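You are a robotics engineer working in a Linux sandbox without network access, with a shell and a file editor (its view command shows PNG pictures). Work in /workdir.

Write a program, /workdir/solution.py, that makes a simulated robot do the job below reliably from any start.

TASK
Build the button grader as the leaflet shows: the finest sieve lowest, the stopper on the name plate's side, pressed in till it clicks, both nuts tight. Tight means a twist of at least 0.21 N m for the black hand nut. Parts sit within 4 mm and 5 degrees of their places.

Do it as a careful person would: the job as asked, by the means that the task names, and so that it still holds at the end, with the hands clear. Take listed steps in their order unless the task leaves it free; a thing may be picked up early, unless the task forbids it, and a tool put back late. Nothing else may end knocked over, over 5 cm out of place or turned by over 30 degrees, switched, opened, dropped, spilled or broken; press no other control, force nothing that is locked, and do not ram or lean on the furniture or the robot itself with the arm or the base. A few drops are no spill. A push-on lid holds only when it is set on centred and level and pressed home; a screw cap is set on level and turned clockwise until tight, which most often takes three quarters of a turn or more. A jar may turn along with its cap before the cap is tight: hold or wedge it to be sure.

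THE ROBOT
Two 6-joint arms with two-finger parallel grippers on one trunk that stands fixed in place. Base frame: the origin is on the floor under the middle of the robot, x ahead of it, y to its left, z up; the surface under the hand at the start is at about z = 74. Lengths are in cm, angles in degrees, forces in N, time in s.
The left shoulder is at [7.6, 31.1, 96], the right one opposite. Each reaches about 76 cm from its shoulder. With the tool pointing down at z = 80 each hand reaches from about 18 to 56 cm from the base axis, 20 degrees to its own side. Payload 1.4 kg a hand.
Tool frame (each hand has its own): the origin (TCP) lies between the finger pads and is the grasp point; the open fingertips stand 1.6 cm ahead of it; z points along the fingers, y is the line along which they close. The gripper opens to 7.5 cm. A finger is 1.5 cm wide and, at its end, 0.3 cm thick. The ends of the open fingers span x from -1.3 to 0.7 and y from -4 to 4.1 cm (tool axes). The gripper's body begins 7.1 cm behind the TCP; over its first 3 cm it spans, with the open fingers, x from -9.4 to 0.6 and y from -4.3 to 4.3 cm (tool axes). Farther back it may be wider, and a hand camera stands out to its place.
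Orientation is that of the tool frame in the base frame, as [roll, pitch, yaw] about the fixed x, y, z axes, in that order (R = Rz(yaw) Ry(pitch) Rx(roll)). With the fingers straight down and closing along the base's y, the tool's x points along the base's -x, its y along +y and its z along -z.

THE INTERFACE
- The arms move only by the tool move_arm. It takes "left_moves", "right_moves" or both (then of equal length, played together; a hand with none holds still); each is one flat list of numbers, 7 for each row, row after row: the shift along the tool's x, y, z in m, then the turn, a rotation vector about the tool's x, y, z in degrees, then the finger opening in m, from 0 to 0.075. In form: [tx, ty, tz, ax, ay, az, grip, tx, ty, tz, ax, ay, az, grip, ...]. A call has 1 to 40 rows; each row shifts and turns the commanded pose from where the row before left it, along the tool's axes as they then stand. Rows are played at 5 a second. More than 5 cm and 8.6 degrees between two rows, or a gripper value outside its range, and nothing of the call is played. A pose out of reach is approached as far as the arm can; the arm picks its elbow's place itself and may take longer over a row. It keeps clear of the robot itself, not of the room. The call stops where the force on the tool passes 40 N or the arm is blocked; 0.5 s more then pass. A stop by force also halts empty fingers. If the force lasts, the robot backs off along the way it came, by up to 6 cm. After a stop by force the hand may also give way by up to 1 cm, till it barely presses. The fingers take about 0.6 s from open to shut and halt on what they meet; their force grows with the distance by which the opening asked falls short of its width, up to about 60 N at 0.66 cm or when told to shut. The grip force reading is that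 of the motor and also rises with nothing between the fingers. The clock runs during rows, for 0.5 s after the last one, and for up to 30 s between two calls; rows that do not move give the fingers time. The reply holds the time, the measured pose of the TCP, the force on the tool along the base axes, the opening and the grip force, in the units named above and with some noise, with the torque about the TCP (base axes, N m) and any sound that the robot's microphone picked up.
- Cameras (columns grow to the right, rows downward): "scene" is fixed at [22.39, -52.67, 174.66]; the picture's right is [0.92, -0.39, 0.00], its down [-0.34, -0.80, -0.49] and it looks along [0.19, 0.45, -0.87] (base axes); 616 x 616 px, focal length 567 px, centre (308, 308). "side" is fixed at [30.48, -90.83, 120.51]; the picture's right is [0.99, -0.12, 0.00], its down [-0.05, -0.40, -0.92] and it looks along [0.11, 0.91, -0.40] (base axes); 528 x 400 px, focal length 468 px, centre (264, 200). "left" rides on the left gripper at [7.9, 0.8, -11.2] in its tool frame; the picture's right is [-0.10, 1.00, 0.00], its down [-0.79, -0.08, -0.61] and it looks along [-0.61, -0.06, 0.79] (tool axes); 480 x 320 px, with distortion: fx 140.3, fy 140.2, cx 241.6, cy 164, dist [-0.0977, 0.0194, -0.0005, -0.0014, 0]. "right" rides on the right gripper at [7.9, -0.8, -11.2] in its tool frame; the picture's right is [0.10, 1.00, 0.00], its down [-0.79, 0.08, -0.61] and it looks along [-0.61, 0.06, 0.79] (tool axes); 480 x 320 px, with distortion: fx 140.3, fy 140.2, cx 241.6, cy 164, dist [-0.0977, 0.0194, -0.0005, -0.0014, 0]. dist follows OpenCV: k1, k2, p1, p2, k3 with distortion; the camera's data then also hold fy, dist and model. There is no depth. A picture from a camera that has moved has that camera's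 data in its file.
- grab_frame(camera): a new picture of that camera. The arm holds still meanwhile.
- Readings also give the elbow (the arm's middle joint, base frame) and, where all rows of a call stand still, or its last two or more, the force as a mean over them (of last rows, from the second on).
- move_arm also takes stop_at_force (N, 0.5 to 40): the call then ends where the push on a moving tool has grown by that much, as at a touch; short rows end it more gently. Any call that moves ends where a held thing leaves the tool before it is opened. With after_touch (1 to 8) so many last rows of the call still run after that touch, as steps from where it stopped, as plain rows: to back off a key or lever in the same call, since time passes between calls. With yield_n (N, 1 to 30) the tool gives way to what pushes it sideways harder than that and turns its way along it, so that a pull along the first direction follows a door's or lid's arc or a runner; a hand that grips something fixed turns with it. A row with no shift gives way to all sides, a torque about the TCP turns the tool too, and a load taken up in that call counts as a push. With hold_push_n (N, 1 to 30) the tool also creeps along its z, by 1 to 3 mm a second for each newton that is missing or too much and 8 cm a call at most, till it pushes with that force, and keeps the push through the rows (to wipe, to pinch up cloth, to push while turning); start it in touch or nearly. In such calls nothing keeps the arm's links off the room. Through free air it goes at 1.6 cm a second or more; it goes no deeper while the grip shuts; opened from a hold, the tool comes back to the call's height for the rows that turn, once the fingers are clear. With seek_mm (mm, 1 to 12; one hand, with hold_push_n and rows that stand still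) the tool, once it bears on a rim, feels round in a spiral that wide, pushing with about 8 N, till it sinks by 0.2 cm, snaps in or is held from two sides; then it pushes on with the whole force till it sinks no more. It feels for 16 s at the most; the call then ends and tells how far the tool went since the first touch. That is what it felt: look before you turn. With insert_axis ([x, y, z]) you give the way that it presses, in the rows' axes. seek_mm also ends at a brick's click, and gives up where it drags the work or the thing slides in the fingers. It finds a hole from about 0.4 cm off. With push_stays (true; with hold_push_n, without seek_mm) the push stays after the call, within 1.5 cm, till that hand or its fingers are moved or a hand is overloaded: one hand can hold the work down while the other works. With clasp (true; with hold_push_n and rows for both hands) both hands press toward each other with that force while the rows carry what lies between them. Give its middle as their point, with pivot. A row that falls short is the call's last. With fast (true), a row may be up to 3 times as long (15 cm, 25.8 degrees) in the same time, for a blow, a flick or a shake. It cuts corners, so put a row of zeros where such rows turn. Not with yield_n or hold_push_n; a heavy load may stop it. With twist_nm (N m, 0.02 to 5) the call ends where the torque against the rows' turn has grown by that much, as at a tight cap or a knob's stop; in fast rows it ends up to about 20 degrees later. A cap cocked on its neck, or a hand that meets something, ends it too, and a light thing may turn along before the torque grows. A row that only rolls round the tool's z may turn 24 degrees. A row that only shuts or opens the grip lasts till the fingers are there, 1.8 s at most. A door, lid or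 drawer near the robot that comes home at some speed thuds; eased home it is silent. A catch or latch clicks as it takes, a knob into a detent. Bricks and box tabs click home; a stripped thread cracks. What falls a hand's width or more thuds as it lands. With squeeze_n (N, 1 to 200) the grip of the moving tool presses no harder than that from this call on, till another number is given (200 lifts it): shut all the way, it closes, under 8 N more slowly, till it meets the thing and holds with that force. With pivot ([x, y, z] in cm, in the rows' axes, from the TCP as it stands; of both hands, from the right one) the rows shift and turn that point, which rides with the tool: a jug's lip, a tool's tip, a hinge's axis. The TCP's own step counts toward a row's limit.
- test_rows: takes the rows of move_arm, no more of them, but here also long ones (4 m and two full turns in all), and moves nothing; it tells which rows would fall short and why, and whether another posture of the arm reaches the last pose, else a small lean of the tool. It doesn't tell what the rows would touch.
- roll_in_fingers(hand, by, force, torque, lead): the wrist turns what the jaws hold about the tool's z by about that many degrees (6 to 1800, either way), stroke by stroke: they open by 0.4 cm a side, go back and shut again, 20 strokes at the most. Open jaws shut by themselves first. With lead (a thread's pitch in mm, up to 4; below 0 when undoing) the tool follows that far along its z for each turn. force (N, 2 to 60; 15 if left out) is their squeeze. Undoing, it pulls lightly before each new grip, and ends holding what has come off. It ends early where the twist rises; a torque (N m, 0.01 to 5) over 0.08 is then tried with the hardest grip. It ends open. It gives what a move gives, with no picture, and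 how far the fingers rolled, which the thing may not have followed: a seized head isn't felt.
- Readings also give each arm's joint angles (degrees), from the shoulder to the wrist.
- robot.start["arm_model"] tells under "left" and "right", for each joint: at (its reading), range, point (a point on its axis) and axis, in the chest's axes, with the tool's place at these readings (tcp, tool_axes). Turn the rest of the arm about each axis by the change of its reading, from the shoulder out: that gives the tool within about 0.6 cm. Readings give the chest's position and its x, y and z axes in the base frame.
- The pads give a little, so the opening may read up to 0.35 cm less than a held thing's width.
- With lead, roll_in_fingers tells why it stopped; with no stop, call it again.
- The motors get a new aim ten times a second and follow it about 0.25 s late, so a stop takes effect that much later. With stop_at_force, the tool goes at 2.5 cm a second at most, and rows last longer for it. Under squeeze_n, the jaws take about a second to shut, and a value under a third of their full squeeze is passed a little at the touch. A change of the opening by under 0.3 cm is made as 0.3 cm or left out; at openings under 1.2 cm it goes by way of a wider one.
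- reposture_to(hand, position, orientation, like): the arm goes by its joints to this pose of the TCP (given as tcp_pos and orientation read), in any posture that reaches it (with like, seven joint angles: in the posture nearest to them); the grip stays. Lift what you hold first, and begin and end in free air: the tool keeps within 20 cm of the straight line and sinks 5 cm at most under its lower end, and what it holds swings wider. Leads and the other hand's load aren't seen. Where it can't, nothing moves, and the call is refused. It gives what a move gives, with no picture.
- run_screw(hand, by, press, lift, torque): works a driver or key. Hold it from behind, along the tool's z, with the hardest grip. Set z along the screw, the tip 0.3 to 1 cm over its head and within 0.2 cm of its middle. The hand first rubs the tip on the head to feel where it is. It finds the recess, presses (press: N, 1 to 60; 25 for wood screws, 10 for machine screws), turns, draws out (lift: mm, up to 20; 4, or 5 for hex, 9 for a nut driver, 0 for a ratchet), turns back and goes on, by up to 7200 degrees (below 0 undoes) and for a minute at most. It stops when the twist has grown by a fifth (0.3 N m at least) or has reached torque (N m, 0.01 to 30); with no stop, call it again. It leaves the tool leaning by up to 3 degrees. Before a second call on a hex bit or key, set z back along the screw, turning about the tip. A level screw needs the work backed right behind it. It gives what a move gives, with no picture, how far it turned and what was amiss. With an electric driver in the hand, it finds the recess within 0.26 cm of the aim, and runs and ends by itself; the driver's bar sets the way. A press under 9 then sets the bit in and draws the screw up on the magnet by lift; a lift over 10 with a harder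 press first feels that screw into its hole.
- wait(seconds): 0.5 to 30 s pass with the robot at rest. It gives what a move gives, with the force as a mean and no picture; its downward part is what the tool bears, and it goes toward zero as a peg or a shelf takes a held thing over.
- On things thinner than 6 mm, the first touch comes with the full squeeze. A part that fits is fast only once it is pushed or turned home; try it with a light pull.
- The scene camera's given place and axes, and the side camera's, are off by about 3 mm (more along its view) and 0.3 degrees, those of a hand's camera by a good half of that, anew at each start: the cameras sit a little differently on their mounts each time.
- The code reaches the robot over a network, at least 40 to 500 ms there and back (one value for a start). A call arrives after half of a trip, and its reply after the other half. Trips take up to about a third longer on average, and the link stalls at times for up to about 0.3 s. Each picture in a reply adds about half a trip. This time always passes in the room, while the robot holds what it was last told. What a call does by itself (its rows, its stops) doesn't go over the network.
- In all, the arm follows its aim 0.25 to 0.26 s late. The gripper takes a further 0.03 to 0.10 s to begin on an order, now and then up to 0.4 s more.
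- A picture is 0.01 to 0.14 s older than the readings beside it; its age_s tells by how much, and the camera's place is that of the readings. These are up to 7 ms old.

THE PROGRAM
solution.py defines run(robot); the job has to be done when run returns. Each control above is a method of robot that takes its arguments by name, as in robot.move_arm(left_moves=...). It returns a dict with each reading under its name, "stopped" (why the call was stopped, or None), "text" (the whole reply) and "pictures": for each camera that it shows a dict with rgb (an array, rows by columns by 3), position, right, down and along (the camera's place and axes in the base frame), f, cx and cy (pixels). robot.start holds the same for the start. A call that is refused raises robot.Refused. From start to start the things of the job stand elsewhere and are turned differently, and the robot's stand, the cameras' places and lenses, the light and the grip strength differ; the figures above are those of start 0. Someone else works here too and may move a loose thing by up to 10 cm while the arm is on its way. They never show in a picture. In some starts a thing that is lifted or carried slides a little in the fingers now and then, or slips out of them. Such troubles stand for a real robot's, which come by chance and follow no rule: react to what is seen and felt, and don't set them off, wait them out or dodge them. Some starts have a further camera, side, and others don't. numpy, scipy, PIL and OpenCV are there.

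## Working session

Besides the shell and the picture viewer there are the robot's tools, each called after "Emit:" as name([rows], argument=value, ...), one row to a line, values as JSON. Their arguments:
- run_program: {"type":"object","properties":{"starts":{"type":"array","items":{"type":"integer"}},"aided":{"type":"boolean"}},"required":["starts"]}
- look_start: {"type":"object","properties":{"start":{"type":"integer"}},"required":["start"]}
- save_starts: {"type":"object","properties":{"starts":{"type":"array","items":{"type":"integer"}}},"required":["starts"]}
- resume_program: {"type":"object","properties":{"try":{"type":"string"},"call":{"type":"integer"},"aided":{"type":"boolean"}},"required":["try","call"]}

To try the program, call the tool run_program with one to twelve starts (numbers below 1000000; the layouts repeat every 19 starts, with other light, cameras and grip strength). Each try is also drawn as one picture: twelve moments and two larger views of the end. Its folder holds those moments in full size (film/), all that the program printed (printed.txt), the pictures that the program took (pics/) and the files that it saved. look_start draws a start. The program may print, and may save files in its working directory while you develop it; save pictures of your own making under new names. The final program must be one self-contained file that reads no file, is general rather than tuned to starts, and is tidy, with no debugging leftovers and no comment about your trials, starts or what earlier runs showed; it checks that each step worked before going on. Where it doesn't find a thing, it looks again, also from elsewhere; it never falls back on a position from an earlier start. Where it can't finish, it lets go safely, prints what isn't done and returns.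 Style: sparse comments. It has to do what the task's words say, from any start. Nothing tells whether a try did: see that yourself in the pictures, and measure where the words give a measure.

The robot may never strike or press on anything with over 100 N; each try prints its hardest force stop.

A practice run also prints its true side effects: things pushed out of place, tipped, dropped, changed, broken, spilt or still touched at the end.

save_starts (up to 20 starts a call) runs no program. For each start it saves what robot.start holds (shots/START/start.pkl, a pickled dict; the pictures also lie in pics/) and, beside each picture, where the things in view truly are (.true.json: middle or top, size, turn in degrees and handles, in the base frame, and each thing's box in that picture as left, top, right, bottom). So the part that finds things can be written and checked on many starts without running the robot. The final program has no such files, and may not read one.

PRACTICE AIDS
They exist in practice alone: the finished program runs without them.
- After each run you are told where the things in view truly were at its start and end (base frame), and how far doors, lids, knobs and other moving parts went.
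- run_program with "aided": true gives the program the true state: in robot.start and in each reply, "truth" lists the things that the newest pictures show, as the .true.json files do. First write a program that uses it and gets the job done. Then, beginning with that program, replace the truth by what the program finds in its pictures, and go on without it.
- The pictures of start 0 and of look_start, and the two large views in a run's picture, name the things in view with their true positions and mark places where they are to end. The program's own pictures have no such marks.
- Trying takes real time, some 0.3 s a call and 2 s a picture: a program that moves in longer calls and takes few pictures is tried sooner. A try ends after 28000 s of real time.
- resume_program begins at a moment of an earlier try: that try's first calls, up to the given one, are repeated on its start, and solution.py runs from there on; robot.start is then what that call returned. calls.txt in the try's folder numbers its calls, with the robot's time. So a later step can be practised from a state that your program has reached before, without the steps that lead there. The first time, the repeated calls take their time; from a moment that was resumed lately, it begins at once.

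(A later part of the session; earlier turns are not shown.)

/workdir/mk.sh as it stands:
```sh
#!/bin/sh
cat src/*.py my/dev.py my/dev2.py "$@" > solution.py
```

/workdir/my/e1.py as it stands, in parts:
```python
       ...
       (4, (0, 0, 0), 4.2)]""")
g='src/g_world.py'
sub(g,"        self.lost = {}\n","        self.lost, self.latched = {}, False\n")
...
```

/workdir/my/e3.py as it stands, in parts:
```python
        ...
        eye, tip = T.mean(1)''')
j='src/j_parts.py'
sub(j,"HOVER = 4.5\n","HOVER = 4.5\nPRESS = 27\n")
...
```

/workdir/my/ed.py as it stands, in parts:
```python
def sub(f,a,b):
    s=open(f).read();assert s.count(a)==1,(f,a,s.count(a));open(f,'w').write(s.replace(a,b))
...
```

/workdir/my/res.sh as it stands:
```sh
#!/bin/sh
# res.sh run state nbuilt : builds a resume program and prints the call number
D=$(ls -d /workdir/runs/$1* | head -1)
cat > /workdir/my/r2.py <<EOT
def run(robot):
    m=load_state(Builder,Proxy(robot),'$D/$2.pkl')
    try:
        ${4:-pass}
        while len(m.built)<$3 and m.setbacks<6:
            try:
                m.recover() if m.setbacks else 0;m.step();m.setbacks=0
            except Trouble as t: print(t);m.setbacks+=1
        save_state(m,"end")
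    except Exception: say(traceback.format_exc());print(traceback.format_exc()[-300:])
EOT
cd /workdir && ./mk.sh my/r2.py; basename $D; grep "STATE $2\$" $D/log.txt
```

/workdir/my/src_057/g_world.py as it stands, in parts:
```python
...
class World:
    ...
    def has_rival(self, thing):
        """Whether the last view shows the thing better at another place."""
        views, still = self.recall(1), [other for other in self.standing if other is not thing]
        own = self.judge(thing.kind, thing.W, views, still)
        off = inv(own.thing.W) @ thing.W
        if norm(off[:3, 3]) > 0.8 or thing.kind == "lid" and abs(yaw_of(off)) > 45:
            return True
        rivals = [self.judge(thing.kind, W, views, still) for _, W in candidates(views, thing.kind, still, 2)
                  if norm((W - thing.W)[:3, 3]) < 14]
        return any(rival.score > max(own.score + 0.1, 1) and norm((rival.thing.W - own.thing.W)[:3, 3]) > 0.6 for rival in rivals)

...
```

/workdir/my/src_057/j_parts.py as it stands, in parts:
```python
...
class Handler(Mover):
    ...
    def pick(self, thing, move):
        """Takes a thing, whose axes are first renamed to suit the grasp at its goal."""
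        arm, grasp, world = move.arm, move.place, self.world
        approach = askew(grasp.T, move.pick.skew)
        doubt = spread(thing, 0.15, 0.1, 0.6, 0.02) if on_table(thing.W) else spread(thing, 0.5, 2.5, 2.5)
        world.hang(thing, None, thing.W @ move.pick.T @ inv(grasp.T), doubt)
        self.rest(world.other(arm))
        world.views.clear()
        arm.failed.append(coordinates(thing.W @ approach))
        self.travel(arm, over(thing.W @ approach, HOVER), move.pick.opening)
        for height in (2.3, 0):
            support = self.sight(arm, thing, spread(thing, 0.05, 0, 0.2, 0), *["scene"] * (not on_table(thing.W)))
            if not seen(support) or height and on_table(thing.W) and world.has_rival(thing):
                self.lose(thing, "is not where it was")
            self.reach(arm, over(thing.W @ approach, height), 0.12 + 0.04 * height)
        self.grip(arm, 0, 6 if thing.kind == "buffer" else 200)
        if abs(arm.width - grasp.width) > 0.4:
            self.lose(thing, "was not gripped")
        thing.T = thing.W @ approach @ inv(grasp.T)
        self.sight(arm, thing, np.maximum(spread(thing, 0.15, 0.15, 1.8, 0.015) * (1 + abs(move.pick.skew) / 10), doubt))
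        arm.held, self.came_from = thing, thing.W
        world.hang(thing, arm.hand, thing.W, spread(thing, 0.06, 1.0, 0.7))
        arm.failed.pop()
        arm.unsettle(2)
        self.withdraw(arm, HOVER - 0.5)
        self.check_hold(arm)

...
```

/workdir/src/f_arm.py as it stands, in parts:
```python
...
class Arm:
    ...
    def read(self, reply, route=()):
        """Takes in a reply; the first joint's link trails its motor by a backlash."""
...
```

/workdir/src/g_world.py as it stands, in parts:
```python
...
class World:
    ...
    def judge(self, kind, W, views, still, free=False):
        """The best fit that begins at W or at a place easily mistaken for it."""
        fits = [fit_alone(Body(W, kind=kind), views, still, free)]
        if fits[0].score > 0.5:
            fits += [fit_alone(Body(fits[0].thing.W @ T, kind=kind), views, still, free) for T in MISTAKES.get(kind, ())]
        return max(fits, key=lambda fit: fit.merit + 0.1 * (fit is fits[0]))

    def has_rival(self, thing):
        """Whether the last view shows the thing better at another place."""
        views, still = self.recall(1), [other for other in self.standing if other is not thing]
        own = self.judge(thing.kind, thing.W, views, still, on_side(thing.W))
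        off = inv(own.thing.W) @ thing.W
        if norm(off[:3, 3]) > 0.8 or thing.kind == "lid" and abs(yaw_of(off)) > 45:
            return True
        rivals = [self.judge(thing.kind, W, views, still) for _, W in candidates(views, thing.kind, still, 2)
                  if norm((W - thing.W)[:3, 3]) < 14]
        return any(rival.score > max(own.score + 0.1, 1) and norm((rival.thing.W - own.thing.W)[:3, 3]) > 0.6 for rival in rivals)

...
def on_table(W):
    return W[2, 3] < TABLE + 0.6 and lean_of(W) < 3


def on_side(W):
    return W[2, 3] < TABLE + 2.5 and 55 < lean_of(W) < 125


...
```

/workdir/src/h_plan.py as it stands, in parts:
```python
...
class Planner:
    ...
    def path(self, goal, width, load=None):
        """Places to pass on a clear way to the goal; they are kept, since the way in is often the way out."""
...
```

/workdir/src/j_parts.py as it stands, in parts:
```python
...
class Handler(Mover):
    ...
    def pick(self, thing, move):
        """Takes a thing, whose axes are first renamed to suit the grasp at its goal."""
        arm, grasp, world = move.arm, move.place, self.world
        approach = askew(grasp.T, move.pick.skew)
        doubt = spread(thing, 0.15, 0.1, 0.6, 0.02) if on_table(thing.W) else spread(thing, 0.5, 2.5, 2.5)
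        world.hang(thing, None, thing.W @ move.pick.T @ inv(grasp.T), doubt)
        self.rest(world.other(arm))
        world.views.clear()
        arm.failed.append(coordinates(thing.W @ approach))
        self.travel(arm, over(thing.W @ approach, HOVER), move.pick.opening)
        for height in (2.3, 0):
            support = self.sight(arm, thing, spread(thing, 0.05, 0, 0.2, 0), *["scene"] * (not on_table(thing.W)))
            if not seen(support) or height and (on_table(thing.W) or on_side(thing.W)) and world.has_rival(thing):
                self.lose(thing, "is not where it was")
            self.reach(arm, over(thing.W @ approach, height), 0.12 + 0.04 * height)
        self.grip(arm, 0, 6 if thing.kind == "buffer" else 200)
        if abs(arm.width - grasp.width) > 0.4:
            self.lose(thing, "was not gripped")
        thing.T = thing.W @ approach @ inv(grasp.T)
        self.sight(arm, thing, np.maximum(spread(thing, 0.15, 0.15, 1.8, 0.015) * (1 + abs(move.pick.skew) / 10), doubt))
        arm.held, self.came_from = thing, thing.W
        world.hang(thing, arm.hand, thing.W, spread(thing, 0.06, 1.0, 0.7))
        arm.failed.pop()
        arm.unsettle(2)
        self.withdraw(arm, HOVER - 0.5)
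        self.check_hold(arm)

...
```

```bash
cd /workdir; grep -v "reach" runs/065_start148/log.txt | cut -c1-190 | head -50; echo; grep -v reach runs/061_start148/log.txt | cut -c1-190 | head -24; ls runs/065_start148/o04[12]*
```

```text
   0 #412 STATE rec412
   0 #412 recover
   0 #412 STATE step8_1
   0 #412 == bar
  10 #415 flat_fits bar [(np.float64(0.8), np.float64(3.06)), (np.float64(0.78), np.float64(3.01)), (np.float64(0.43), np.float64(2.55)), (np.float64(0.49), np.float64(2.7)), (np.float64(0.4
  30 #415 free_fit bar 1.7 [  34.2   11.6 -132.9] z 75.0 lean 85
  30 #415 search []
  38 #417 TRAVEL calls 2 from [ 23.87 -41.97  99.9   -5.09   7.61  -0.01] 2.0 to 4.8
  43 #420 flat_fits bar [(np.float64(-1.42), np.float64(-1.18)), (np.float64(-1.19), np.float64(-0.71)), (np.float64(-0.86), np.float64(-0.31)), (np.float64(1.08), np.float64(4.17)), (np.flo
  58 #420 free_fit bar 1.4 [35.1 10.9 47.1] z 75.1 lean 93
  58 #420 search []
  58 #420 set_upright bar [ 35.06  10.85  75.08 -87.17 -38.    36.12]
  59 #420 pick bar [35.1 10.9 47.1] right 0.0 40
  65 #423   sight bar [221. 177.] rel [  -4.54  -11.05    1.11  -23.52 -117.17  112.32] TRUE [ -4.71 -11.61   0.49] -23.0 90  
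  65 #423 TROUBLE the bar is not where it was
  65 #423 STATE rec423
  65 #423 recover
  69 #426 STATE step8_2
  69 #426 == bar
  76 #429 flat_fits bar [(np.float64(0.32), np.float64(1.84)), (np.float64(0.37), np.float64(2.02)), (np.float64(0.77), np.float64(3.54)), (np.float64(0.34), np.float64(2.35)), (np.float64(0
  95 #429 free_fit bar 1.8 [35.1 10.9 47.1] z 75.1 lean 94
  95 #429 search []
 106 #433 flat_fits bar [(np.float64(0.01), np.float64(1.3)), (np.float64(0.66), np.float64(3.32)), (np.float64(0.0), np.float64(1.81)), (np.float64(0.53), np.float64(3.06)), (np.float64(0.0
 120 #433 free_fit bar 1.8 [35.  10.9 47.1] z 75.2 lean 89
 120 #433 search []
 120 #433 set_upright bar [ 35.02  10.85  75.21 -83.64 -36.87  36.61]
 121 #433 pick bar [35.  10.9 47.1] left 0.0 -30
 127 #435 TRAVEL calls 2 from [34.62 10.73 79.83 80.05 -9.73 -0.13] 4.8 to 3.21
 129 #437   sight bar [166. 134.] rel [  -4.52  -11.09    1.15  -22.97 -113.9   115.36] TRUE [ -4.71 -11.61   0.49] -23.0 90  
 129 #437 TROUBLE the bar is not where it was
 129 #437 STATE rec437
 129 #437 recover
 133 #440 STATE step8_3
 133 #440 == bar
 142 #443 flat_fits bar [(np.float64(0.86), np.float64(2.95)), (np.float64(1.06), np.float64(3.79)), (np.float64(0.84), np.float64(3.02)), (np.float64(0.78), np.float64(2.58)), (np.float64(0
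 163 #443 free_fit bar 1.8 [35.1 10.9 47.1] z 75.1 lean 92
 163 #443 search []
 173 #447 flat_fits bar [(np.float64(0.14), np.float64(1.19)), (np.float64(-0.05), np.float64(-0.05)), (np.float64(0.09), np.float64(1.63)), (np.float64(0.38), np.float64(1.63)), (np.float64
 186 #447 free_fit bar 1.7 [  35.    10.8 -133. ] z 75.2 lean 89
 186 #447 search []
 186 #447 set_upright bar [  35.02   10.84   75.16   43.22  -98.7  -100.23]
 187 #447 pick bar [  35.    10.8 -133. ] right 0.0 10
 195 #451   sight bar [239. 182.] rel [ -4.51 -11.09   1.13  89.15 -17.96 -17.96] TRUE [ -4.71 -11.61   0.49] -23.0 90  
 195 #451 TROUBLE the bar is not where it was
 195 #451 STATE rec451
 195 #451 recover
 199 #454 STATE step8_4
 199 #454 == bar
 207 #457 flat_fits bar [(np.float64(0.58), np.float64(2.53)), (np.float64(0.6), np.float64(2.54)), (np.float64(-0.18), np.float64(0.6)), (np.float64(0.56), np.float64(2.27)), (np.float64(0.
 228 #457 free_fit bar 1.7 [  35.1   10.8 -132.9] z 75.2 lean 96

   0 #412 STATE rec412
   0 #412 recover
   0 #412 STATE step8_1
   0 #412 == bar
  26 #415 free_fit bar 1.7 [  35.1   10.8 -132.9] z 75.1 lean 96
  26 #415 search []
  26 #415 set_upright bar [  35.11   10.8    75.13   45.92 -105.64  -94.58]
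  27 #415 pick bar [  35.1   10.8 -132.9] right 0.4 40
  36 #418   sight bar [215. 169.] rel [ -4.53 -11.02   1.12  93.61 -18.84 -17.45] TRUE [ -4.71 -11.61   0.49] -23.0 90  
  39 #421   sight bar [209. 157.] rel [ -4.59 -11.02   1.07  92.53 -18.54 -17.76] TRUE [ -4.71 -11.61   0.49] -23.0 90  
  41 #425   width 1.16
  42 #426   sight bar [65. 44.] rel [ -4.17 -11.11   1.43  92.39 -18.8  -16.37] TRUE [ -4.71 -11.61   0.6 ] -23.0 85  
  44 #428   sight bar [65. 47.] rel [ -4.36 -11.11   5.05  92.21 -18.95 -16.44] TRUE [ -4.71 -11.61   4.19] -22.0 86 hand [ 0.22  0.48 -0.11  0.3  -0.03  0.86]
  57 #432   sight bar [86. 66.] rel [ 14.92   9.23   3.65  33.08 -29.88 -80.55] TRUE [14.56  9.13  3.49] -84.0 139 hand [ 0.09  0.39 -0.07  0.76 -0.06  0.3 ]
  58 #433 let_go
  59 #435 TROUBLE the bar lay on its side and was turned back
  59 #435 STATE rec435
  59 #435 recover
  63 #438 STATE step8_2
  63 #438 == bar
  66 #441 search []
  66 #441 pick bar [ 47.3 -14.4 166.1] right 6.0 (25, -4)
  69 #443   sight bar [123. 104.] rel [ 15.06   9.05   0.01  -0.15  -0.01 -83.86] TRUE [15.    9.08 -0.01] -84.0 180  
  71 #445   sight bar [118.  96.] rel [ 15.05   9.05   0.01  -0.13   0.02 -83.86] TRUE [15.    9.08 -0.01] -84.0 180  
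runs/065_start148/o0415_left.jpg
runs/065_start148/o0415_right.jpg
runs/065_start148/o0415_scene.jpg
runs/065_start148/o0420_left.jpg
runs/065_start148/o0420_right.jpg
runs/065_start148/o0420_scene.jpg
runs/065_start148/o0423_right.jpg
runs/065_start148/o0423_scene.jpg
runs/065_start148/o0425_right.jpg
runs/065_start148/o0429_left.jpg
runs/065_start148/o0429_right.jpg
runs/065_start148/o0429_scene.jpg
```

```bash
cd /workdir; export OMP_NUM_THREADS=1 OPENBLAS_NUM_THREADS=1; python3 - <<'E'
import sys; sys.path.insert(0,'my')
from ed import *
sub('src/g_world.py','own = self.judge(thing.kind, thing.W, views, still, on_side(thing.W))','own = self.judge(thing.kind, thing.W, views, still)')
sub('src/j_parts.py','height and (on_table(thing.W) or on_side(thing.W)) and world','height and on_table(thing.W) and world')
E
my/res.sh 057_start148 step8_1 9
```

```text
057_start148
 706 #412 STATE step8_1
```

Emit:
resume_program(try="057_start148", call=412, aided=true)

```text
start 148: the program ran to its end; ended at 840 s after 67 calls; force stops 0; side effects: none; picture: runs/066_start148/film.png
truly, at the start (base frame, cm): grader base middle [53.1, 8.4, 86.4], turned -94.0 degrees; white catch pan middle [58.4, 49.7, 75.5], turned 86.0 degrees; red sieve middle [49.7, -13.7, 75.5], turned -64.0 degrees; yellow sieve middle [39.5, 31.3, 75.5], turned 9.0 degrees; green sieve middle [64.6, -34.5, 75.5], turned 77.0 degrees; blue sieve middle [41.7, 48.7, 75.5], turned 72.0 degrees; black sieve middle [33.5, -11.7, 75.5], turned -82.0 degrees; wooden lid middle [57.5, 32.4, 75.5], turned -106.0 degrees; cross bar middle [35.5, 13.7, 74.6], turned -131.0 degrees; rubber buffer middle [63.7, -5.1, 74.5], turned 171.0 degrees; rubber buffer middle [34.9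, -24.7, 74.5], turned -20.0 degrees; orange stopper middle [35.9, -37.7, 75.1], turned -153.0 degrees; black hand nut middle [42.0, -42.3, 74.8], turned 101.0 degrees; black hand nut middle [51.0, -41.0, 74.8], turned 18.0 degrees
truly, at the end (base frame, cm): grader base middle [44.2, 3.7, 86.4], turned -110.0 degrees; white catch pan middle [44.3, 3.7, 78.8], turned -20.0 degrees; red sieve middle [44.4, 3.7, 81.3], turned -20.0 degrees; yellow sieve middle [44.3, 3.7, 83.8], turned -110.0 degrees; green sieve middle [44.2, 3.7, 86.3], turned 160.0 degrees; blue sieve middle [44.2, 3.7, 88.8], turned -20.0 degrees; black sieve middle [44.1, 3.7, 91.3], turned -110.0 degrees; wooden lid middle [44.0, 3.7, 93.8], turned -110.0 degrees; cross bar middle [44.3, 3.8, 96.1], turned -110.0 degrees; rubber buffer middle [63.7, -5.1, 74.5], turned 171.0 degrees; rubber buffer middle [34.9, -24.7, 74.5], turned -20.0 degrees; orange stopper middle [41.2, 4.7, 93.9], turned 177.0 degrees; black hand nut middle [42.0, -42.3, 74.8], turned 101.0 degrees; black hand nut middle [51.0, -41.0, 74.8], turned 18.0 degrees; leaflet middle [81.8, 14.8, 87.3], turned -90.0 degrees
the bar lay on its side and had to be turned
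```

```bash
cd /workdir; cat src/*.py > my/cand.py; python3 - <<'E'
import ast,re,collections
s=open('/workdir/my/cand.py').read();t=ast.parse(s)
names=collections.Counter(re.findall(r'[A-Za-z_]\w*',s))
for n in ast.walk(t):
    if isinstance(n,(ast.FunctionDef,ast.ClassDef)) and names[n.name]<2 and not n.name.startswith('__'): print('unused def',n.name)
    if isinstance(n,ast.Name) and isinstance(n.ctx,ast.Store) and names[n.id]<2: print('unused',n.id,n.lineno)
    if isinstance(n,ast.Attribute) and isinstance(n.ctx,ast.Store) and names[n.attr]<2: print('unused attr',n.attr,n.lineno)
    if isinstance(n,ast.FunctionDef):
        used={x.id for x in ast.walk(n) if isinstance(x,ast.Name) and isinstance(x.ctx,ast.Load)}
        for a in n.args.args:
            if a.arg not in used and a.arg!='self': print('unused arg',n.name,a.arg)
        for x in ast.walk(n):
            if isinstance(x,ast.Name) and isinstance(x.ctx,ast.Store) and x.id not in used and x.id!='_': print('unused local',n.name,x.id)
print(max(map(len,s.split('\n'))),len(s.split('\n')),sum(len(l)>130 for l in s.split('\n')))
E
grep -n -i "truth\|open(\|pickle\|trial\|debug\|todo\|start [0-9]" my/cand.py | cut -c1-160; cp -r src my/src_067; ./mk.sh my/r1.py; cat my/r1.py my/chk.py
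```

```text
145 2301 6
1429:TRIALS = (0, 0, 0.2, -0.2, 0.4, -0.4)
1777:            return shifted(G, trial * unit((G - arm.camera.W)[:3, 3] * (1, 1, 0)) + height * UP)
1780:        for k, trial in enumerate(TRIALS):
def run(robot):
    m=Builder(Proxy(robot))
    try:
        m.build();say('DONE');print('DONE')
    except Exception as why: say(traceback.format_exc());print(traceback.format_exc()[-150:]);m.give_up(why)
import sys, numpy as np
Z=[78.8,81.3,83.8,86.3,88.8,91.3,93.8,96.1,97.2,97.2,93.9,98.5,98.5]
names='white red yellow green blue black lid bar buf buf stopper nut nut'.split()
for line in sys.stdin:
    if not line.strip(): continue
    n,rest=line.split(':')
    r=np.array([[float(x) for x in p.split()] for p in rest.split(';')])
    b=r[0];a=np.radians(b[3]);R=np.array([[np.cos(a),-np.sin(a)],[np.sin(a),np.cos(a)]])
    d=(r[1:,:2]-b[:2])@R
    for k in (8,9,11,12): d[k,0]-=9.2*np.sign(d[k,0])
    d[10,1]+=3
    off=np.linalg.norm(np.c_[d,r[1:,2]-Z],axis=1)
    per=[90]*6+[360,180]
    ang=[abs((r[1+k,3]-b[3]+p/2)%p-p/2) for k,p in enumerate(per)]
    print(n,'worst offset %.2f (%s)'%(off.max(),names[off.argmax()]),'worst turn %d'%max(ang),'max dz %.2f'%np.abs(r[1:,2]-Z).max())
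```

```bash
cd /workdir; sed -i 's/\bTRIALS\b/PROBES/g; s/\btrial\b/probe/g' src/j_parts.py; grep -n "PROBES\|probe" src/*.py; awk 'length>130{print FILENAME": "FNR": "$0}' src/*.py; ./mk.sh my/r1.py
```

```text
src/j_parts.py:13:PROBES = (0, 0, 0.2, -0.2, 0.4, -0.4)
src/j_parts.py:361:            return shifted(G, probe * unit((G - arm.camera.W)[:3, 3] * (1, 1, 0)) + height * UP)
src/j_parts.py:364:        for k, probe in enumerate(PROBES):
src/g_world.py: 124:         return self.judge(kind, flat(*W[:2, 3], TABLE, yaw_of(W)) if on_table(W) else W, sharpest(views, W), still, not on_table(W))
src/h_plan.py: 5: TRUNK = [(np.eye(4), (0, SHELF_EDGE, 43, 1.2, 79.3, SHELF_TOP + 0.8))] + [(pose((0, y, 0)), (6, 0, 0, 6.5, 85, 104)) for y in (30, -30)]
src/h_plan.py: 42:                 found.append(Grasp(flat(0, 0, 0, way) @ hold(s, 0, 1.7, 0, tilt), (tilt, way, s), opening, width, cost + 0.1 * s * s))
src/h_plan.py: 46:                 found.append(Grasp(flat(0, 0, 0, way) @ hold(s, 0, 0.15, 0, tilt), (tilt, s), opening, width, cost + 0.08 * s * s))
src/h_plan.py: 124:             awkward = 8 * shortfall(gap, 0.15, 1.3) + 8 * shortfall(floor[:, :len(ARM_BALLS) + 7].min(1), 0.3, 1.5) + 20 * shortfall(tall, -9, 2)
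src/l_job.py: 215:         steep = {(arm, tilt): entry for (arm, tilt), entry in self.options("stopper", W, self.others(thing)).items() if tilt <= 15}
```

Emit:
run_program(starts=[190,191,192,193,194,195,196,197,198,199,200,202], aided=true)

```text
start 190: the program ran to its end; ended at 1506 s after 745 calls; force stops 0; side effects: none; picture: runs/067_start190/film.png
truly, at the start (base frame, cm): grader base middle [49.3, 14.6, 86.4], turned -84.0 degrees; white catch pan middle [64.0, 55.2, 75.5], turned 103.0 degrees; red sieve middle [60.8, -7.1, 75.5], turned 95.0 degrees; yellow sieve middle [45.7, 37.6, 75.5], turned -83.0 degrees; green sieve middle [72.7, -22.5, 75.5], turned 113.0 degrees; blue sieve middle [47.2, 53.6, 75.5], turned -122.0 degrees; black sieve middle [44.1, -6.2, 75.5], turned -91.0 degrees; wooden lid middle [60.6, 34.4, 75.5], turned -94.0 degrees; cross bar middle [29.7, 25.6, 74.6], turned 91.0 degrees; rubber buffer middle [38.4, -40.3, 74.5], turned -65.0 degrees; rubber buffer middle [30.8, -2.6, 74.5], turned 49.0 degrees; orange stopper middle [33.0, -22.9, 75.1], turned -157.0 degrees; black hand nut middle [33.2, -12.1, 74.8], turned -123.0 degrees; black hand nut middle [48.9, -21.3, 74.8], turned -140.0 degrees
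truly, at the end (base frame, cm): grader base middle [41.5, 4.2, 86.4], turned -104.0 degrees; white catch pan middle [41.5, 4.3, 78.8], turned -14.0 degrees; red sieve middle [41.5, 4.3, 81.3], turned 166.0 degrees; yellow sieve middle [41.5, 4.3, 83.8], turned 167.0 degrees; green sieve middle [41.5, 4.3, 86.3], turned 167.0 degrees; blue sieve middle [41.4, 4.2, 88.8], turned 77.0 degrees; black sieve middle [41.4, 4.2, 91.3], turned -103.0 degrees; wooden lid middle [41.5, 4.2, 93.8], turned -103.0 degrees; cross bar middle [41.5, 4.3, 96.1], turned 76.0 degrees; rubber buffer middle [39.1, -4.7, 97.2], turned 32.0 degrees; rubber buffer middle [43.6, 13.1, 97.2], turned -161.0 degrees; orange stopper middle [38.5, 4.9, 93.9], turned 169.0 degrees; black hand nut middle [43.7, 13.1, 98.5], turned -73.0 degrees; black hand nut middle [39.2, -4.7, 98.5], turned -94.0 degrees
DONE

start 191: the program ran to its end; ended at 1428 s after 658 calls; force stops 0; side effects: none; picture: runs/067_start191/film.png
truly, at the start (base frame, cm): grader base middle [45.1, 9.4, 86.4], turned 177.0 degrees; white catch pan middle [54.7, 48.4, 75.5], turned -120.0 degrees; red sieve middle [50.5, -8.3, 75.5], turned 109.0 degrees; yellow sieve middle [31.0, 32.3, 75.5], turned 70.0 degrees; green sieve middle [36.2, -28.8, 75.5], turned 170.0 degrees; blue sieve middle [35.6, 56.3, 75.5], turned 83.0 degrees; black sieve middle [27.1, -13.8, 75.5], turned 165.0 degrees; wooden lid middle [49.1, 26.3, 75.5], turned -66.0 degrees; cross bar middle [23.2, 7.0, 74.6], turned 112.0 degrees; rubber buffer middle [32.0, -39.1, 74.5], turned 179.0 degrees; rubber buffer middle [49.9, -23.9, 74.5], turned 158.0 degrees; orange stopper middle [37.6, -7.7, 75.1], turned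 22.0 degrees; black hand nut middle [20.9, -26.5, 74.8], turned 179.0 degrees; black hand nut middle [22.1, -32.1, 74.8], turned 153.0 degrees; leaflet middle [74.2, 8.4, 87.3], turned -96.0 degrees
truly, at the end (base frame, cm): grader base middle [35.1, 2.9, 86.4], turned -155.0 degrees; white catch pan middle [35.1, 2.9, 78.8], turned -155.0 degrees; red sieve middle [35.1, 2.9, 81.3], turned -155.0 degrees; yellow sieve middle [35.2, 2.9, 83.8], turned 115.0 degrees; green sieve middle [35.2, 2.8, 86.3], turned -155.0 degrees; blue sieve middle [35.1, 2.7, 88.8], turned 115.0 degrees; black sieve middle [35.1, 2.7, 91.3], turned -65.0 degrees; wooden lid middle [35.0, 2.6, 93.8], turned -155.0 degrees; cross bar middle [35.0, 2.7, 96.1], turned 25.0 degrees; rubber buffer middle [43.4, 6.7, 97.2], turned -84.0 degrees; rubber buffer middle [26.8, -1.1, 97.2], turned 159.0 degrees; orange stopper middle [33.8, 5.4, 93.9], turned 27.0 degrees; black hand nut middle [43.4, 6.8, 98.5], turned -72.0 degrees; black hand nut middle [26.7, -1.0, 98.5], turned -166.0 degrees
DONE

start 192: the program ran to its end; ended at 995 s after 556 calls; force stops 0; side effects: none; picture: runs/067_start192/film.png
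truly, at the start (base frame, cm): grader base middle [43.4, 12.6, 86.4], turned -172.0 degrees; white catch pan middle [47.8, 63.7, 75.5], turned -179.0 degrees; red sieve middle [47.4, -4.4, 75.5], turned -98.0 degrees; yellow sieve middle [34.2, 33.6, 75.5], turned 0.0 degrees; green sieve middle [41.1, -29.1, 75.5], turned -178.0 degrees; blue sieve middle [30.8, 53.0, 75.5], turned 104.0 degrees; black sieve middle [28.5, -5.4, 75.5], turned -74.0 degrees; wooden lid middle [49.7, 38.9, 75.5], turned 78.0 degrees; cross bar middle [26.7, 15.5, 74.6], turned -86.0 degrees; rubber buffer middle [61.7, -10.5, 74.5], turned -121.0 degrees; rubber buffer middle [39.6, -18.0, 74.5], turned -171.0 degrees; orange stopper middle [18.1, -2.2, 75.1], turned 82.0 degrees; black hand nut middle [21.1, 15.4, 74.8], turned -172.0 degrees; black hand nut middle [24.0, -17.8, 74.8], turned 116.0 degrees; leaflet middle [73.5, 16.3, 87.3], turned -87.0 degrees
truly, at the end (base frame, cm): grader base middle [34.8, 3.2, 86.4], turned -144.0 degrees; white catch pan middle [34.8, 3.3, 78.8], turned -144.0 degrees; red sieve middle [34.8, 3.2, 81.3], turned -55.0 degrees; yellow sieve middle [34.8, 3.2, 83.8], turned 35.0 degrees; green sieve middle [34.8, 3.2, 86.3], turned -145.0 degrees; blue sieve middle [34.8, 3.2, 88.8], turned 125.0 degrees; black sieve middle [34.7, 3.3, 91.3], turned 35.0 degrees; wooden lid middle [34.8, 3.2, 93.8], turned -145.0 degrees; cross bar middle [52.7, -8.4, 74.6], turned -138.0 degrees; rubber buffer middle [61.7, -10.5, 74.5], turned -121.0 degrees; rubber buffer middle [39.6, -18.0, 74.5], turned -171.0 degrees; orange stopper middle [33.0, 5.5, 94.7], turned -178.0 degrees; black hand nut middle [21.1, 15.4, 74.8], turned -172.0 degrees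; black hand nut middle [24.0, -17.8, 74.8], turned 116.0 degrees
Setback: a move was stopped: stopped in row 6 (left hand): the held thing left the tool; the commanded pose is now the measured one
Setback: a move was stopped: stopped in row 4 (left hand): the held thing left the tool; the commanded pose is now the measured one
Setback: a move was stopped: stopped in row 38 (left hand): the held thing left the tool; the commanded pose is now the measured one
Setback: the stopper is not where it was
Setback: the stopper does not sit in its place
Setback: the stopper does not sit in its place
Setback: the stopper does not sit in its place
Setback: the stopper does not sit in its place
Setback: the stopper does not sit in its place
ution.py", line 2138, in install
    raise Trouble(f"the {kind} does not sit in its place")
<run_path>.Trouble: the stopper does not sit in its place

Stopped: the stopper does not sit in its place
Not done: fitting stopper, bar, buffer, buffer, nut, nut

start 193: the program ran to its end; ended at 1514 s after 646 calls; force stops 0; side effects: none; picture: runs/067_start193/film.png
truly, at the start (base frame, cm): grader base middle [45.7, 6.4, 86.4], turned -90.0 degrees; white catch pan middle [59.8, 42.5, 75.5], turned -62.0 degrees; red sieve middle [59.4, -15.9, 75.5], turned 171.0 degrees; yellow sieve middle [34.6, 30.9, 75.5], turned -76.0 degrees; green sieve middle [56.6, -39.0, 75.5], turned -39.0 degrees; blue sieve middle [34.0, 47.2, 75.5], turned 167.0 degrees; black sieve middle [37.3, -16.2, 75.5], turned -11.0 degrees; wooden lid middle [59.8, 26.1, 75.5], turned -84.0 degrees; cross bar middle [30.2, 10.8, 74.6], turned -63.0 degrees; rubber buffer middle [40.6, -27.4, 74.5], turned -148.0 degrees; rubber buffer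 middle [32.6, -33.6, 74.5], turned 17.0 degrees; orange stopper middle [39.9, -47.0, 75.1], turned -104.0 degrees; black hand nut middle [27.3, -29.6, 74.8], turned -136.0 degrees; black hand nut middle [35.1, -28.1, 74.8], turned 30.0 degrees
truly, at the end (base frame, cm): grader base middle [41.3, 5.7, 86.4], turned -112.0 degrees; white catch pan middle [41.3, 5.6, 78.8], turned 158.0 degrees; red sieve middle [41.3, 5.6, 81.3], turned 158.0 degrees; yellow sieve middle [41.3, 5.6, 83.8], turned 158.0 degrees; green sieve middle [41.2, 5.6, 86.3], turned 68.0 degrees; blue sieve middle [41.1, 5.6, 88.8], turned 68.0 degrees; black sieve middle [41.1, 5.6, 91.3], turned -22.0 degrees; wooden lid middle [41.1, 5.6, 93.8], turned -112.0 degrees; cross bar middle [41.2, 5.6, 96.1], turned -112.0 degrees; rubber buffer middle [37.8, -2.9, 97.2], turned -88.0 degrees; rubber buffer middle [44.7, 14.2, 97.2], turned 17.0 degrees; orange stopper middle [38.4, 6.7, 93.9], turned -16.0 degrees; black hand nut middle [44.8, 14.2, 98.5], turned -58.0 degrees; black hand nut middle [37.8, -2.8, 98.5], turned 91.0 degrees
DONE

start 194: the program ran to its end; ended at 1706 s after 788 calls; force stops 0; side effects: none; picture: runs/067_start194/film.png
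truly, at the start (base frame, cm): grader base middle [58.4, -0.9, 86.4], turned -100.0 degrees; white catch pan middle [68.5, 40.5, 75.5], turned -123.0 degrees; red sieve middle [66.3, -22.6, 75.5], turned 92.0 degrees; yellow sieve middle [44.1, 23.2, 75.5], turned -88.0 degrees; green sieve middle [64.8, -45.3, 75.5], turned 11.0 degrees; blue sieve middle [43.2, 38.4, 75.5], turned -107.0 degrees; black sieve middle [47.0, -21.0, 75.5], turned -90.0 degrees; wooden lid middle [63.7, 21.3, 75.5], turned -155.0 degrees; cross bar middle [40.3, 1.8, 74.6], turned -67.0 degrees; rubber buffer middle [39.7, -29.9, 74.5], turned 104.0 degrees; rubber buffer middle [45.3, -12.0, 74.5], turned 99.0 degrees; orange stopper middle [42.2, -41.5, 75.1], turned -173.0 degrees; black hand nut middle [45.5, -32.0, 74.8], turned -115.0 degrees; black hand nut middle [35.0, -13.4, 74.8], turned -110.0 degrees
truly, at the end (base frame, cm): grader base middle [45.8, -4.2, 86.4], turned -81.0 degrees; white catch pan middle [45.9, -4.1, 78.8], turned -81.0 degrees; red sieve middle [45.8, -4.1, 81.3], turned -170.0 degrees; yellow sieve middle [45.8, -4.2, 83.8], turned -80.0 degrees; green sieve middle [45.7, -4.3, 86.3], turned 100.0 degrees; blue sieve middle [45.7, -4.4, 88.8], turned -80.0 degrees; black sieve middle [45.7, -4.4, 91.3], turned 10.0 degrees; wooden lid middle [45.7, -4.3, 93.8], turned -80.0 degrees; cross bar middle [45.9, -4.3, 96.1], turned -81.0 degrees; rubber buffer middle [44.3, 4.8, 97.2], turned -175.0 degrees; rubber buffer middle [47.3, -13.3, 97.2], turned 153.0 degrees; orange stopper middle [42.8, -4.9, 93.9], turned -143.0 degrees; black hand nut middle [44.3, 4.9, 98.5], turned -66.0 degrees; black hand nut middle [47.3, -13.3, 98.5], turned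 -99.0 degrees
Setback: the yellow is not where it was
DONE

start 195: the program ran to its end; ended at 1569 s after 777 calls; force stops 0; side effects: none; picture: runs/067_start195/film.png
truly, at the start (base frame, cm): grader base middle [53.3, 16.7, 86.4], turned -91.0 degrees; white catch pan middle [76.0, 49.1, 75.5], turned -130.0 degrees; red sieve middle [62.6, -5.5, 75.5], turned -106.0 degrees; yellow sieve middle [39.1, 39.1, 75.5], turned -96.0 degrees; green sieve middle [47.2, -30.4, 75.5], turned -161.0 degrees; blue sieve middle [38.5, 56.5, 75.5], turned 172.0 degrees; black sieve middle [36.1, -12.6, 75.5], turned -1.0 degrees; wooden lid middle [60.1, 39.3, 75.5], turned -85.0 degrees; cross bar middle [35.5, 18.2, 74.6], turned -81.0 degrees; rubber buffer middle [30.8, -23.2, 74.5], turned -87.0 degrees; rubber buffer middle [38.4, -0.6, 74.5], turned -131.0 degrees; orange stopper middle [50.7, -1.0, 75.1], turned -151.0 degrees; black hand nut middle [72.9, -25.2, 74.8], turned 9.0 degrees; black hand nut middle [51.5, -15.6, 74.8], turned -37.0 degrees
truly, at the end (base frame, cm): grader base middle [42.5, 8.2, 86.4], turned -122.0 degrees; white catch pan middle [42.5, 8.2, 78.8], turned 148.0 degrees; red sieve middle [42.4, 8.2, 81.3], turned -32.0 degrees; yellow sieve middle [42.4, 8.1, 83.8], turned -33.0 degrees; green sieve middle [42.4, 8.2, 86.3], turned -122.0 degrees; blue sieve middle [42.4, 8.1, 88.8], turned 58.0 degrees; black sieve middle [42.4, 8.2, 91.3], turned 58.0 degrees; wooden lid middle [42.4, 8.3, 93.8], turned -122.0 degrees; cross bar middle [42.5, 8.3, 96.1], turned -122.0 degrees; rubber buffer middle [47.3, 16.0, 97.2], turned 22.0 degrees; rubber buffer middle [37.6, 0.4, 97.2], turned -121.0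 degrees; orange stopper middle [39.9, 9.9, 93.9], turned -133.0 degrees; black hand nut middle [47.3, 16.0, 98.5], turned 67.0 degrees; black hand nut middle [37.6, 0.4, 98.5], turned 19.0 degrees
Setback: the bar is not where it was
Setback: a move was stopped: stopped in row 5 (left hand): the held thing left the tool; the commanded pose is now the measured one
DONE

start 196: the program ran to its end; ended at 1579 s after 800 calls; force stops 0; side effects: none; picture: runs/067_start196/film.png
truly, at the start (base frame, cm): grader base middle [60.4, 9.6, 86.4], turned 39.0 degrees; white catch pan middle [57.1, 53.2, 75.5], turned 156.0 degrees; red sieve middle [64.6, -16.1, 75.5], turned -109.0 degrees; yellow sieve middle [42.1, 33.9, 75.5], turned -82.0 degrees; green sieve middle [53.9, -37.1, 75.5], turned 13.0 degrees; blue sieve middle [40.3, 51.3, 75.5], turned -67.0 degrees; black sieve middle [46.8, -10.7, 75.5], turned -88.0 degrees; wooden lid middle [68.7, 36.5, 75.5], turned -161.0 degrees; cross bar middle [44.3, 11.4, 74.6], turned -90.0 degrees; rubber buffer middle [48.3, -22.4, 74.5], turned 13.0 degrees; rubber buffer middle [41.7, -41.8, 74.5], turned 48.0 degrees; orange stopper middle [36.8, 7.8, 75.1], turned -19.0 degrees; black hand nut middle [38.7, -30.5, 74.8], turned -170.0 degrees; black hand nut middle [37.8, -21.7, 74.8], turned 4.0 degrees
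truly, at the end (base frame, cm): grader base middle [43.6, 1.0, 86.4], turned 86.0 degrees; white catch pan middle [43.6, 1.0, 78.8], turned 176.0 degrees; red sieve middle [43.7, 1.0, 81.3], turned -4.0 degrees; yellow sieve middle [43.7, 0.9, 83.8], turned 176.0 degrees; green sieve middle [43.6, 0.9, 86.3], turned 86.0 degrees; blue sieve middle [43.6, 0.9, 88.8], turned 176.0 degrees; black sieve middle [43.5, 0.9, 91.3], turned -94.0 degrees; wooden lid middle [43.4, 0.9, 93.8], turned 86.0 degrees; cross bar middle [43.7, 1.0, 96.1], turned -94.0 degrees; rubber buffer middle [42.9, -8.2, 97.2], turned 78.0 degrees; rubber buffer middle [44.2, 10.1, 97.2], turned 137.0 degrees; orange stopper middle [46.4, 0.6, 93.9], turned -74.0 degrees; black hand nut middle [43.0, -8.2, 98.5], turned -127.0 degrees; black hand nut middle [44.2, 10.1, 98.5], turned 61.0 degrees
DONE

start 197: the program ran to its end; ended at 1454 s after 714 calls; force stops 0; side effects: none; picture: runs/067_start197/film.png
truly, at the start (base frame, cm): grader base middle [53.4, 6.1, 86.4], turned -95.0 degrees; white catch pan middle [74.3, 44.9, 75.5], turned -162.0 degrees; red sieve middle [45.9, -27.4, 75.5], turned -113.0 degrees; yellow sieve middle [42.8, 28.0, 75.5], turned -88.0 degrees; green sieve middle [71.6, -32.3, 75.5], turned 110.0 degrees; blue sieve middle [45.1, 47.7, 75.5], turned -3.0 degrees; black sieve middle [35.7, -8.0, 75.5], turned -30.0 degrees; wooden lid middle [58.7, 31.8, 75.5], turned -92.0 degrees; cross bar middle [31.7, 22.8, 74.6], turned -97.0 degrees; rubber buffer middle [43.4, -45.6, 74.5], turned 180.0 degrees; rubber buffer middle [64.2, -18.0, 74.5], turned 89.0 degrees; orange stopper middle [38.5, 13.2, 75.1], turned -122.0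 degrees; black hand nut middle [33.4, 5.9, 74.8], turned 8.0 degrees; black hand nut middle [57.3, -32.1, 74.8], turned 16.0 degrees
truly, at the end (base frame, cm): grader base middle [40.2, -1.7, 86.4], turned -75.0 degrees; white catch pan middle [40.2, -1.6, 78.8], turned -165.0 degrees; red sieve middle [40.2, -1.7, 81.3], turned 15.0 degrees; yellow sieve middle [40.1, -1.8, 83.8], turned -165.0 degrees; green sieve middle [40.1, -1.8, 86.3], turned -165.0 degrees; blue sieve middle [40.1, -1.9, 88.8], turned -75.0 degrees; black sieve middle [40.2, -1.9, 91.3], turned -75.0 degrees; wooden lid middle [40.2, -1.8, 93.8], turned -75.0 degrees; cross bar middle [40.2, -1.6, 96.1], turned -75.0 degrees; rubber buffer middle [42.7, -10.6, 97.2], turned -63.0 degrees; rubber buffer middle [37.9, 7.2, 97.2], turned 160.0 degrees; orange stopper middle [37.3, -2.6, 93.9], turned -27.0 degrees; black hand nut middle [42.6, -10.6, 98.5], turned 8.0 degrees; black hand nut middle [37.8, 7.2, 98.5], turned 89.0 degrees
DONE

start 198: the program ran to its end; ended at 1405 s after 663 calls; force stops 0; side effects: none; picture: runs/067_start198/film.png
truly, at the start (base frame, cm): grader base middle [39.1, 19.6, 86.4], turned -95.0 degrees; white catch pan middle [53.8, 61.2, 75.5], turned -126.0 degrees; red sieve middle [50.0, -2.2, 75.5], turned -116.0 degrees; yellow sieve middle [30.0, 41.3, 75.5], turned -70.0 degrees; green sieve middle [34.5, -30.9, 75.5], turned 25.0 degrees; blue sieve middle [35.0, 70.5, 75.5], turned -81.0 degrees; black sieve middle [30.6, -3.8, 75.5], turned -45.0 degrees; wooden lid middle [47.3, 39.8, 75.5], turned -92.0 degrees; cross bar middle [51.7, 20.5, 74.6], turned 99.0 degrees; rubber buffer middle [19.3, -0.1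, 74.5], turned -107.0 degrees; rubber buffer middle [23.5, -29.5, 74.5], turned 131.0 degrees; orange stopper middle [23.4, -19.8, 75.1], turned -101.0 degrees; black hand nut middle [50.2, -14.8, 74.8], turned 136.0 degrees; black hand nut middle [45.9, -21.4, 74.8], turned -126.0 degrees; leaflet middle [71.5, 14.6, 87.3], turned -92.0 degrees
truly, at the end (base frame, cm): grader base middle [36.4, 12.9, 86.4], turned -102.0 degrees; white catch pan middle [36.4, 13.0, 78.8], turned 78.0 degrees; red sieve middle [36.4, 13.0, 81.3], turned -102.0 degrees; yellow sieve middle [36.4, 13.0, 83.8], turned 168.0 degrees; green sieve middle [36.4, 13.1, 86.3], turned 168.0 degrees; blue sieve middle [36.4, 13.1, 88.8], turned 168.0 degrees; black sieve middle [36.4, 13.0, 91.3], turned -102.0 degrees; wooden lid middle [36.4, 12.9, 93.8], turned -102.0 degrees; cross bar middle [36.2, 12.9, 96.1], turned 78.0 degrees; rubber buffer middle [34.3, 4.0, 97.2], turned -40.0 degrees; rubber buffer middle [38.3, 22.0, 97.2], turned 136.0 degrees; orange stopper middle [33.4, 13.5, 93.9], turned -23.0 degrees; black hand nut middle [38.4, 21.9, 98.5], turned -144.0 degrees; black hand nut middle [34.4, 4.0, 98.5], turned -69.0 degrees
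DONE

start 199: the program ran to its end; ended at 1498 s after 666 calls; force stops 0; side effects: none; picture: runs/067_start199/film.png
truly, at the start (base frame, cm): grader base middle [44.2, 13.7, 86.4], turned -83.0 degrees; white catch pan middle [60.6, 53.7, 75.5], turned -43.0 degrees; red sieve middle [47.1, -7.4, 75.5], turned -89.0 degrees; yellow sieve middle [31.9, 34.6, 75.5], turned -105.0 degrees; green sieve middle [55.6, -24.9, 75.5], turned -144.0 degrees; blue sieve middle [28.1, 54.1, 75.5], turned -54.0 degrees; black sieve middle [33.0, -6.8, 75.5], turned -85.0 degrees; wooden lid middle [48.9, 35.6, 75.5], turned -100.0 degrees; cross bar middle [25.4, 17.3, 74.6], turned 136.0 degrees; rubber buffer middle [32.7, 6.0, 74.5], turned 12.0 degrees; rubber buffer middle [20.9, -15.0, 74.5], turned -85.0 degrees; orange stopper middle [21.8, 1.4, 75.1], turned 156.0 degrees; black hand nut middle [56.2, -2.8, 74.8], turned -99.0 degrees; black hand nut middle [42.8, -36.1, 74.8], turned 149.0 degrees; leaflet middle [72.1, 12.7, 87.3], turned -82.0 degrees
truly, at the end (base frame, cm): grader base middle [42.2, 15.6, 86.4], turned -73.0 degrees; white catch pan middle [42.2, 15.6, 78.8], turned -163.0 degrees; red sieve middle [42.3, 15.6, 81.3], turned -163.0 degrees; yellow sieve middle [42.4, 15.6, 83.8], turned -163.0 degrees; green sieve middle [42.4, 15.5, 86.3], turned -73.0 degrees; blue sieve middle [42.3, 15.5, 88.8], turned -163.0 degrees; black sieve middle [42.2, 15.6, 91.3], turned -73.0 degrees; wooden lid middle [42.2, 15.6, 93.8], turned -73.0 degrees; cross bar middle [42.1, 15.6, 96.1], turned 107.0 degrees; rubber buffer middle [44.9, 6.9, 97.2], turned -10.0 degrees; rubber buffer middle [39.4, 24.4, 97.2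], turned 25.0 degrees; orange stopper middle [39.3, 14.8, 93.9], turned -147.0 degrees; black hand nut middle [44.9, 6.8, 98.5], turned -108.0 degrees; black hand nut middle [39.5, 24.4, 98.5], turned -93.0 degrees
DONE

start 200: the program ran to its end; ended at 2331 s after 1102 calls; force stops 0; side effects: none; picture: runs/067_start200/film.png
truly, at the start (base frame, cm): grader base middle [59.9, 7.9, 86.4], turned -95.0 degrees; white catch pan middle [66.6, 46.5, 75.5], turned 137.0 degrees; red sieve middle [58.9, -13.9, 75.5], turned 165.0 degrees; yellow sieve middle [38.6, 31.5, 75.5], turned 84.0 degrees; green sieve middle [57.5, -31.5, 75.5], turned -78.0 degrees; blue sieve middle [43.7, 47.8, 75.5], turned -77.0 degrees; black sieve middle [36.6, -15.0, 75.5], turned -114.0 degrees; wooden lid middle [60.4, 28.9, 75.5], turned 12.0 degrees; cross bar middle [34.0, 10.7, 74.6], turned -118.0 degrees; rubber buffer middle [41.6, -46.7, 74.5], turned 77.0 degrees; rubber buffer middle [30.9, -39.7, 74.5], turned -143.0 degrees; orange stopper middle [46.7, 9.5, 75.1], turned -133.0 degrees; black hand nut middle [46.4, -42.4, 74.8], turned -90.0 degrees; black hand nut middle [36.5, -27.0, 74.8], turned -95.0 degrees
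truly, at the end (base frame, cm): grader base middle [42.6, 5.1, 86.4], turned -108.0 degrees; white catch pan middle [42.6, 5.1, 78.8], turned -18.0 degrees; red sieve middle [42.6, 5.1, 81.3], turned 162.0 degrees; yellow sieve middle [42.7, 5.1, 83.8], turned -19.0 degrees; green sieve middle [42.7, 5.2, 86.3], turned -19.0 degrees; blue sieve middle [42.7, 5.2, 88.8], turned 162.0 degrees; black sieve middle [42.7, 5.2, 91.3], turned -108.0 degrees; wooden lid middle [42.6, 5.1, 93.8], turned -108.0 degrees; cross bar middle [42.6, 5.2, 96.1], turned -108.0 degrees; rubber buffer middle [39.7, -3.6, 97.2], turned 162.0 degrees; rubber buffer middle [45.5, 13.9, 97.2], turned -120.0 degrees; orange stopper middle [39.8, 6.1, 93.9], turned -131.0 degrees; black hand nut middle [45.5, 13.9, 98.5], turned -3.0 degrees; black hand nut middle [39.7, -3.6, 98.5], turned -56.0 degrees
Setback: a move was stopped: stopped in row 8 (left hand): the held thing left the tool; the commanded pose is now the measured one
Setback: the green is not where it was
Setback: the bar would not go in
DONE

start 202: the program ran to its end; ended at 1426 s after 695 calls; force stops 0; side effects: none; picture: runs/067_start202/film.png
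truly, at the start (base frame, cm): grader base middle [48.7, 6.1, 86.4], turned -83.0 degrees; white catch pan middle [55.7, 46.4, 75.5], turned 11.0 degrees; red sieve middle [60.6, -18.3, 75.5], turned 0.0 degrees; yellow sieve middle [37.3, 26.0, 75.5], turned -90.0 degrees; green sieve middle [60.7, -33.7, 75.5], turned -139.0 degrees; blue sieve middle [37.0, 43.0, 75.5], turned 70.0 degrees; black sieve middle [40.3, -19.1, 75.5], turned -102.0 degrees; wooden lid middle [57.0, 27.7, 75.5], turned -78.0 degrees; cross bar middle [31.0, 0.4, 74.6], turned -99.0 degrees; rubber buffer middle [33.8, -35.7, 74.5], turned -12.0 degrees; rubber buffer middle [52.3, -46.4, 74.5], turned -98.0 degrees; orange stopper middle [65.1, 2.8, 75.1], turned -9.0 degrees; black hand nut middle [34.1, -31.0, 74.8], turned 110.0 degrees; black hand nut middle [46.1, -38.0, 74.8], turned 54.0 degrees
truly, at the end (base frame, cm): grader base middle [40.9, -4.4, 86.4], turned -100.0 degrees; white catch pan middle [41.0, -4.3, 78.8], turned -100.0 degrees; red sieve middle [41.0, -4.3, 81.3], turned 80.0 degrees; yellow sieve middle [41.1, -4.3, 83.8], turned 170.0 degrees; green sieve middle [41.0, -4.3, 86.3], turned -100.0 degrees; blue sieve middle [40.9, -4.3, 88.8], turned -10.0 degrees; black sieve middle [40.8, -4.4, 91.3], turned -100.0 degrees; wooden lid middle [40.8, -4.3, 93.8], turned -100.0 degrees; cross bar middle [40.7, -4.4, 96.1], turned -100.0 degrees; rubber buffer middle [42.5, 4.6, 97.2], turned 131.0 degrees; rubber buffer middle [39.1, -13.5, 97.2], turned -4.0 degrees; orange stopper middle [37.8, -3.8, 93.9], turned -59.0 degrees; black hand nut middle [42.5, 4.7, 98.5], turned 132.0 degrees; black hand nut middle [39.2, -13.4, 98.5], turned 119.0 degrees
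DONE
```

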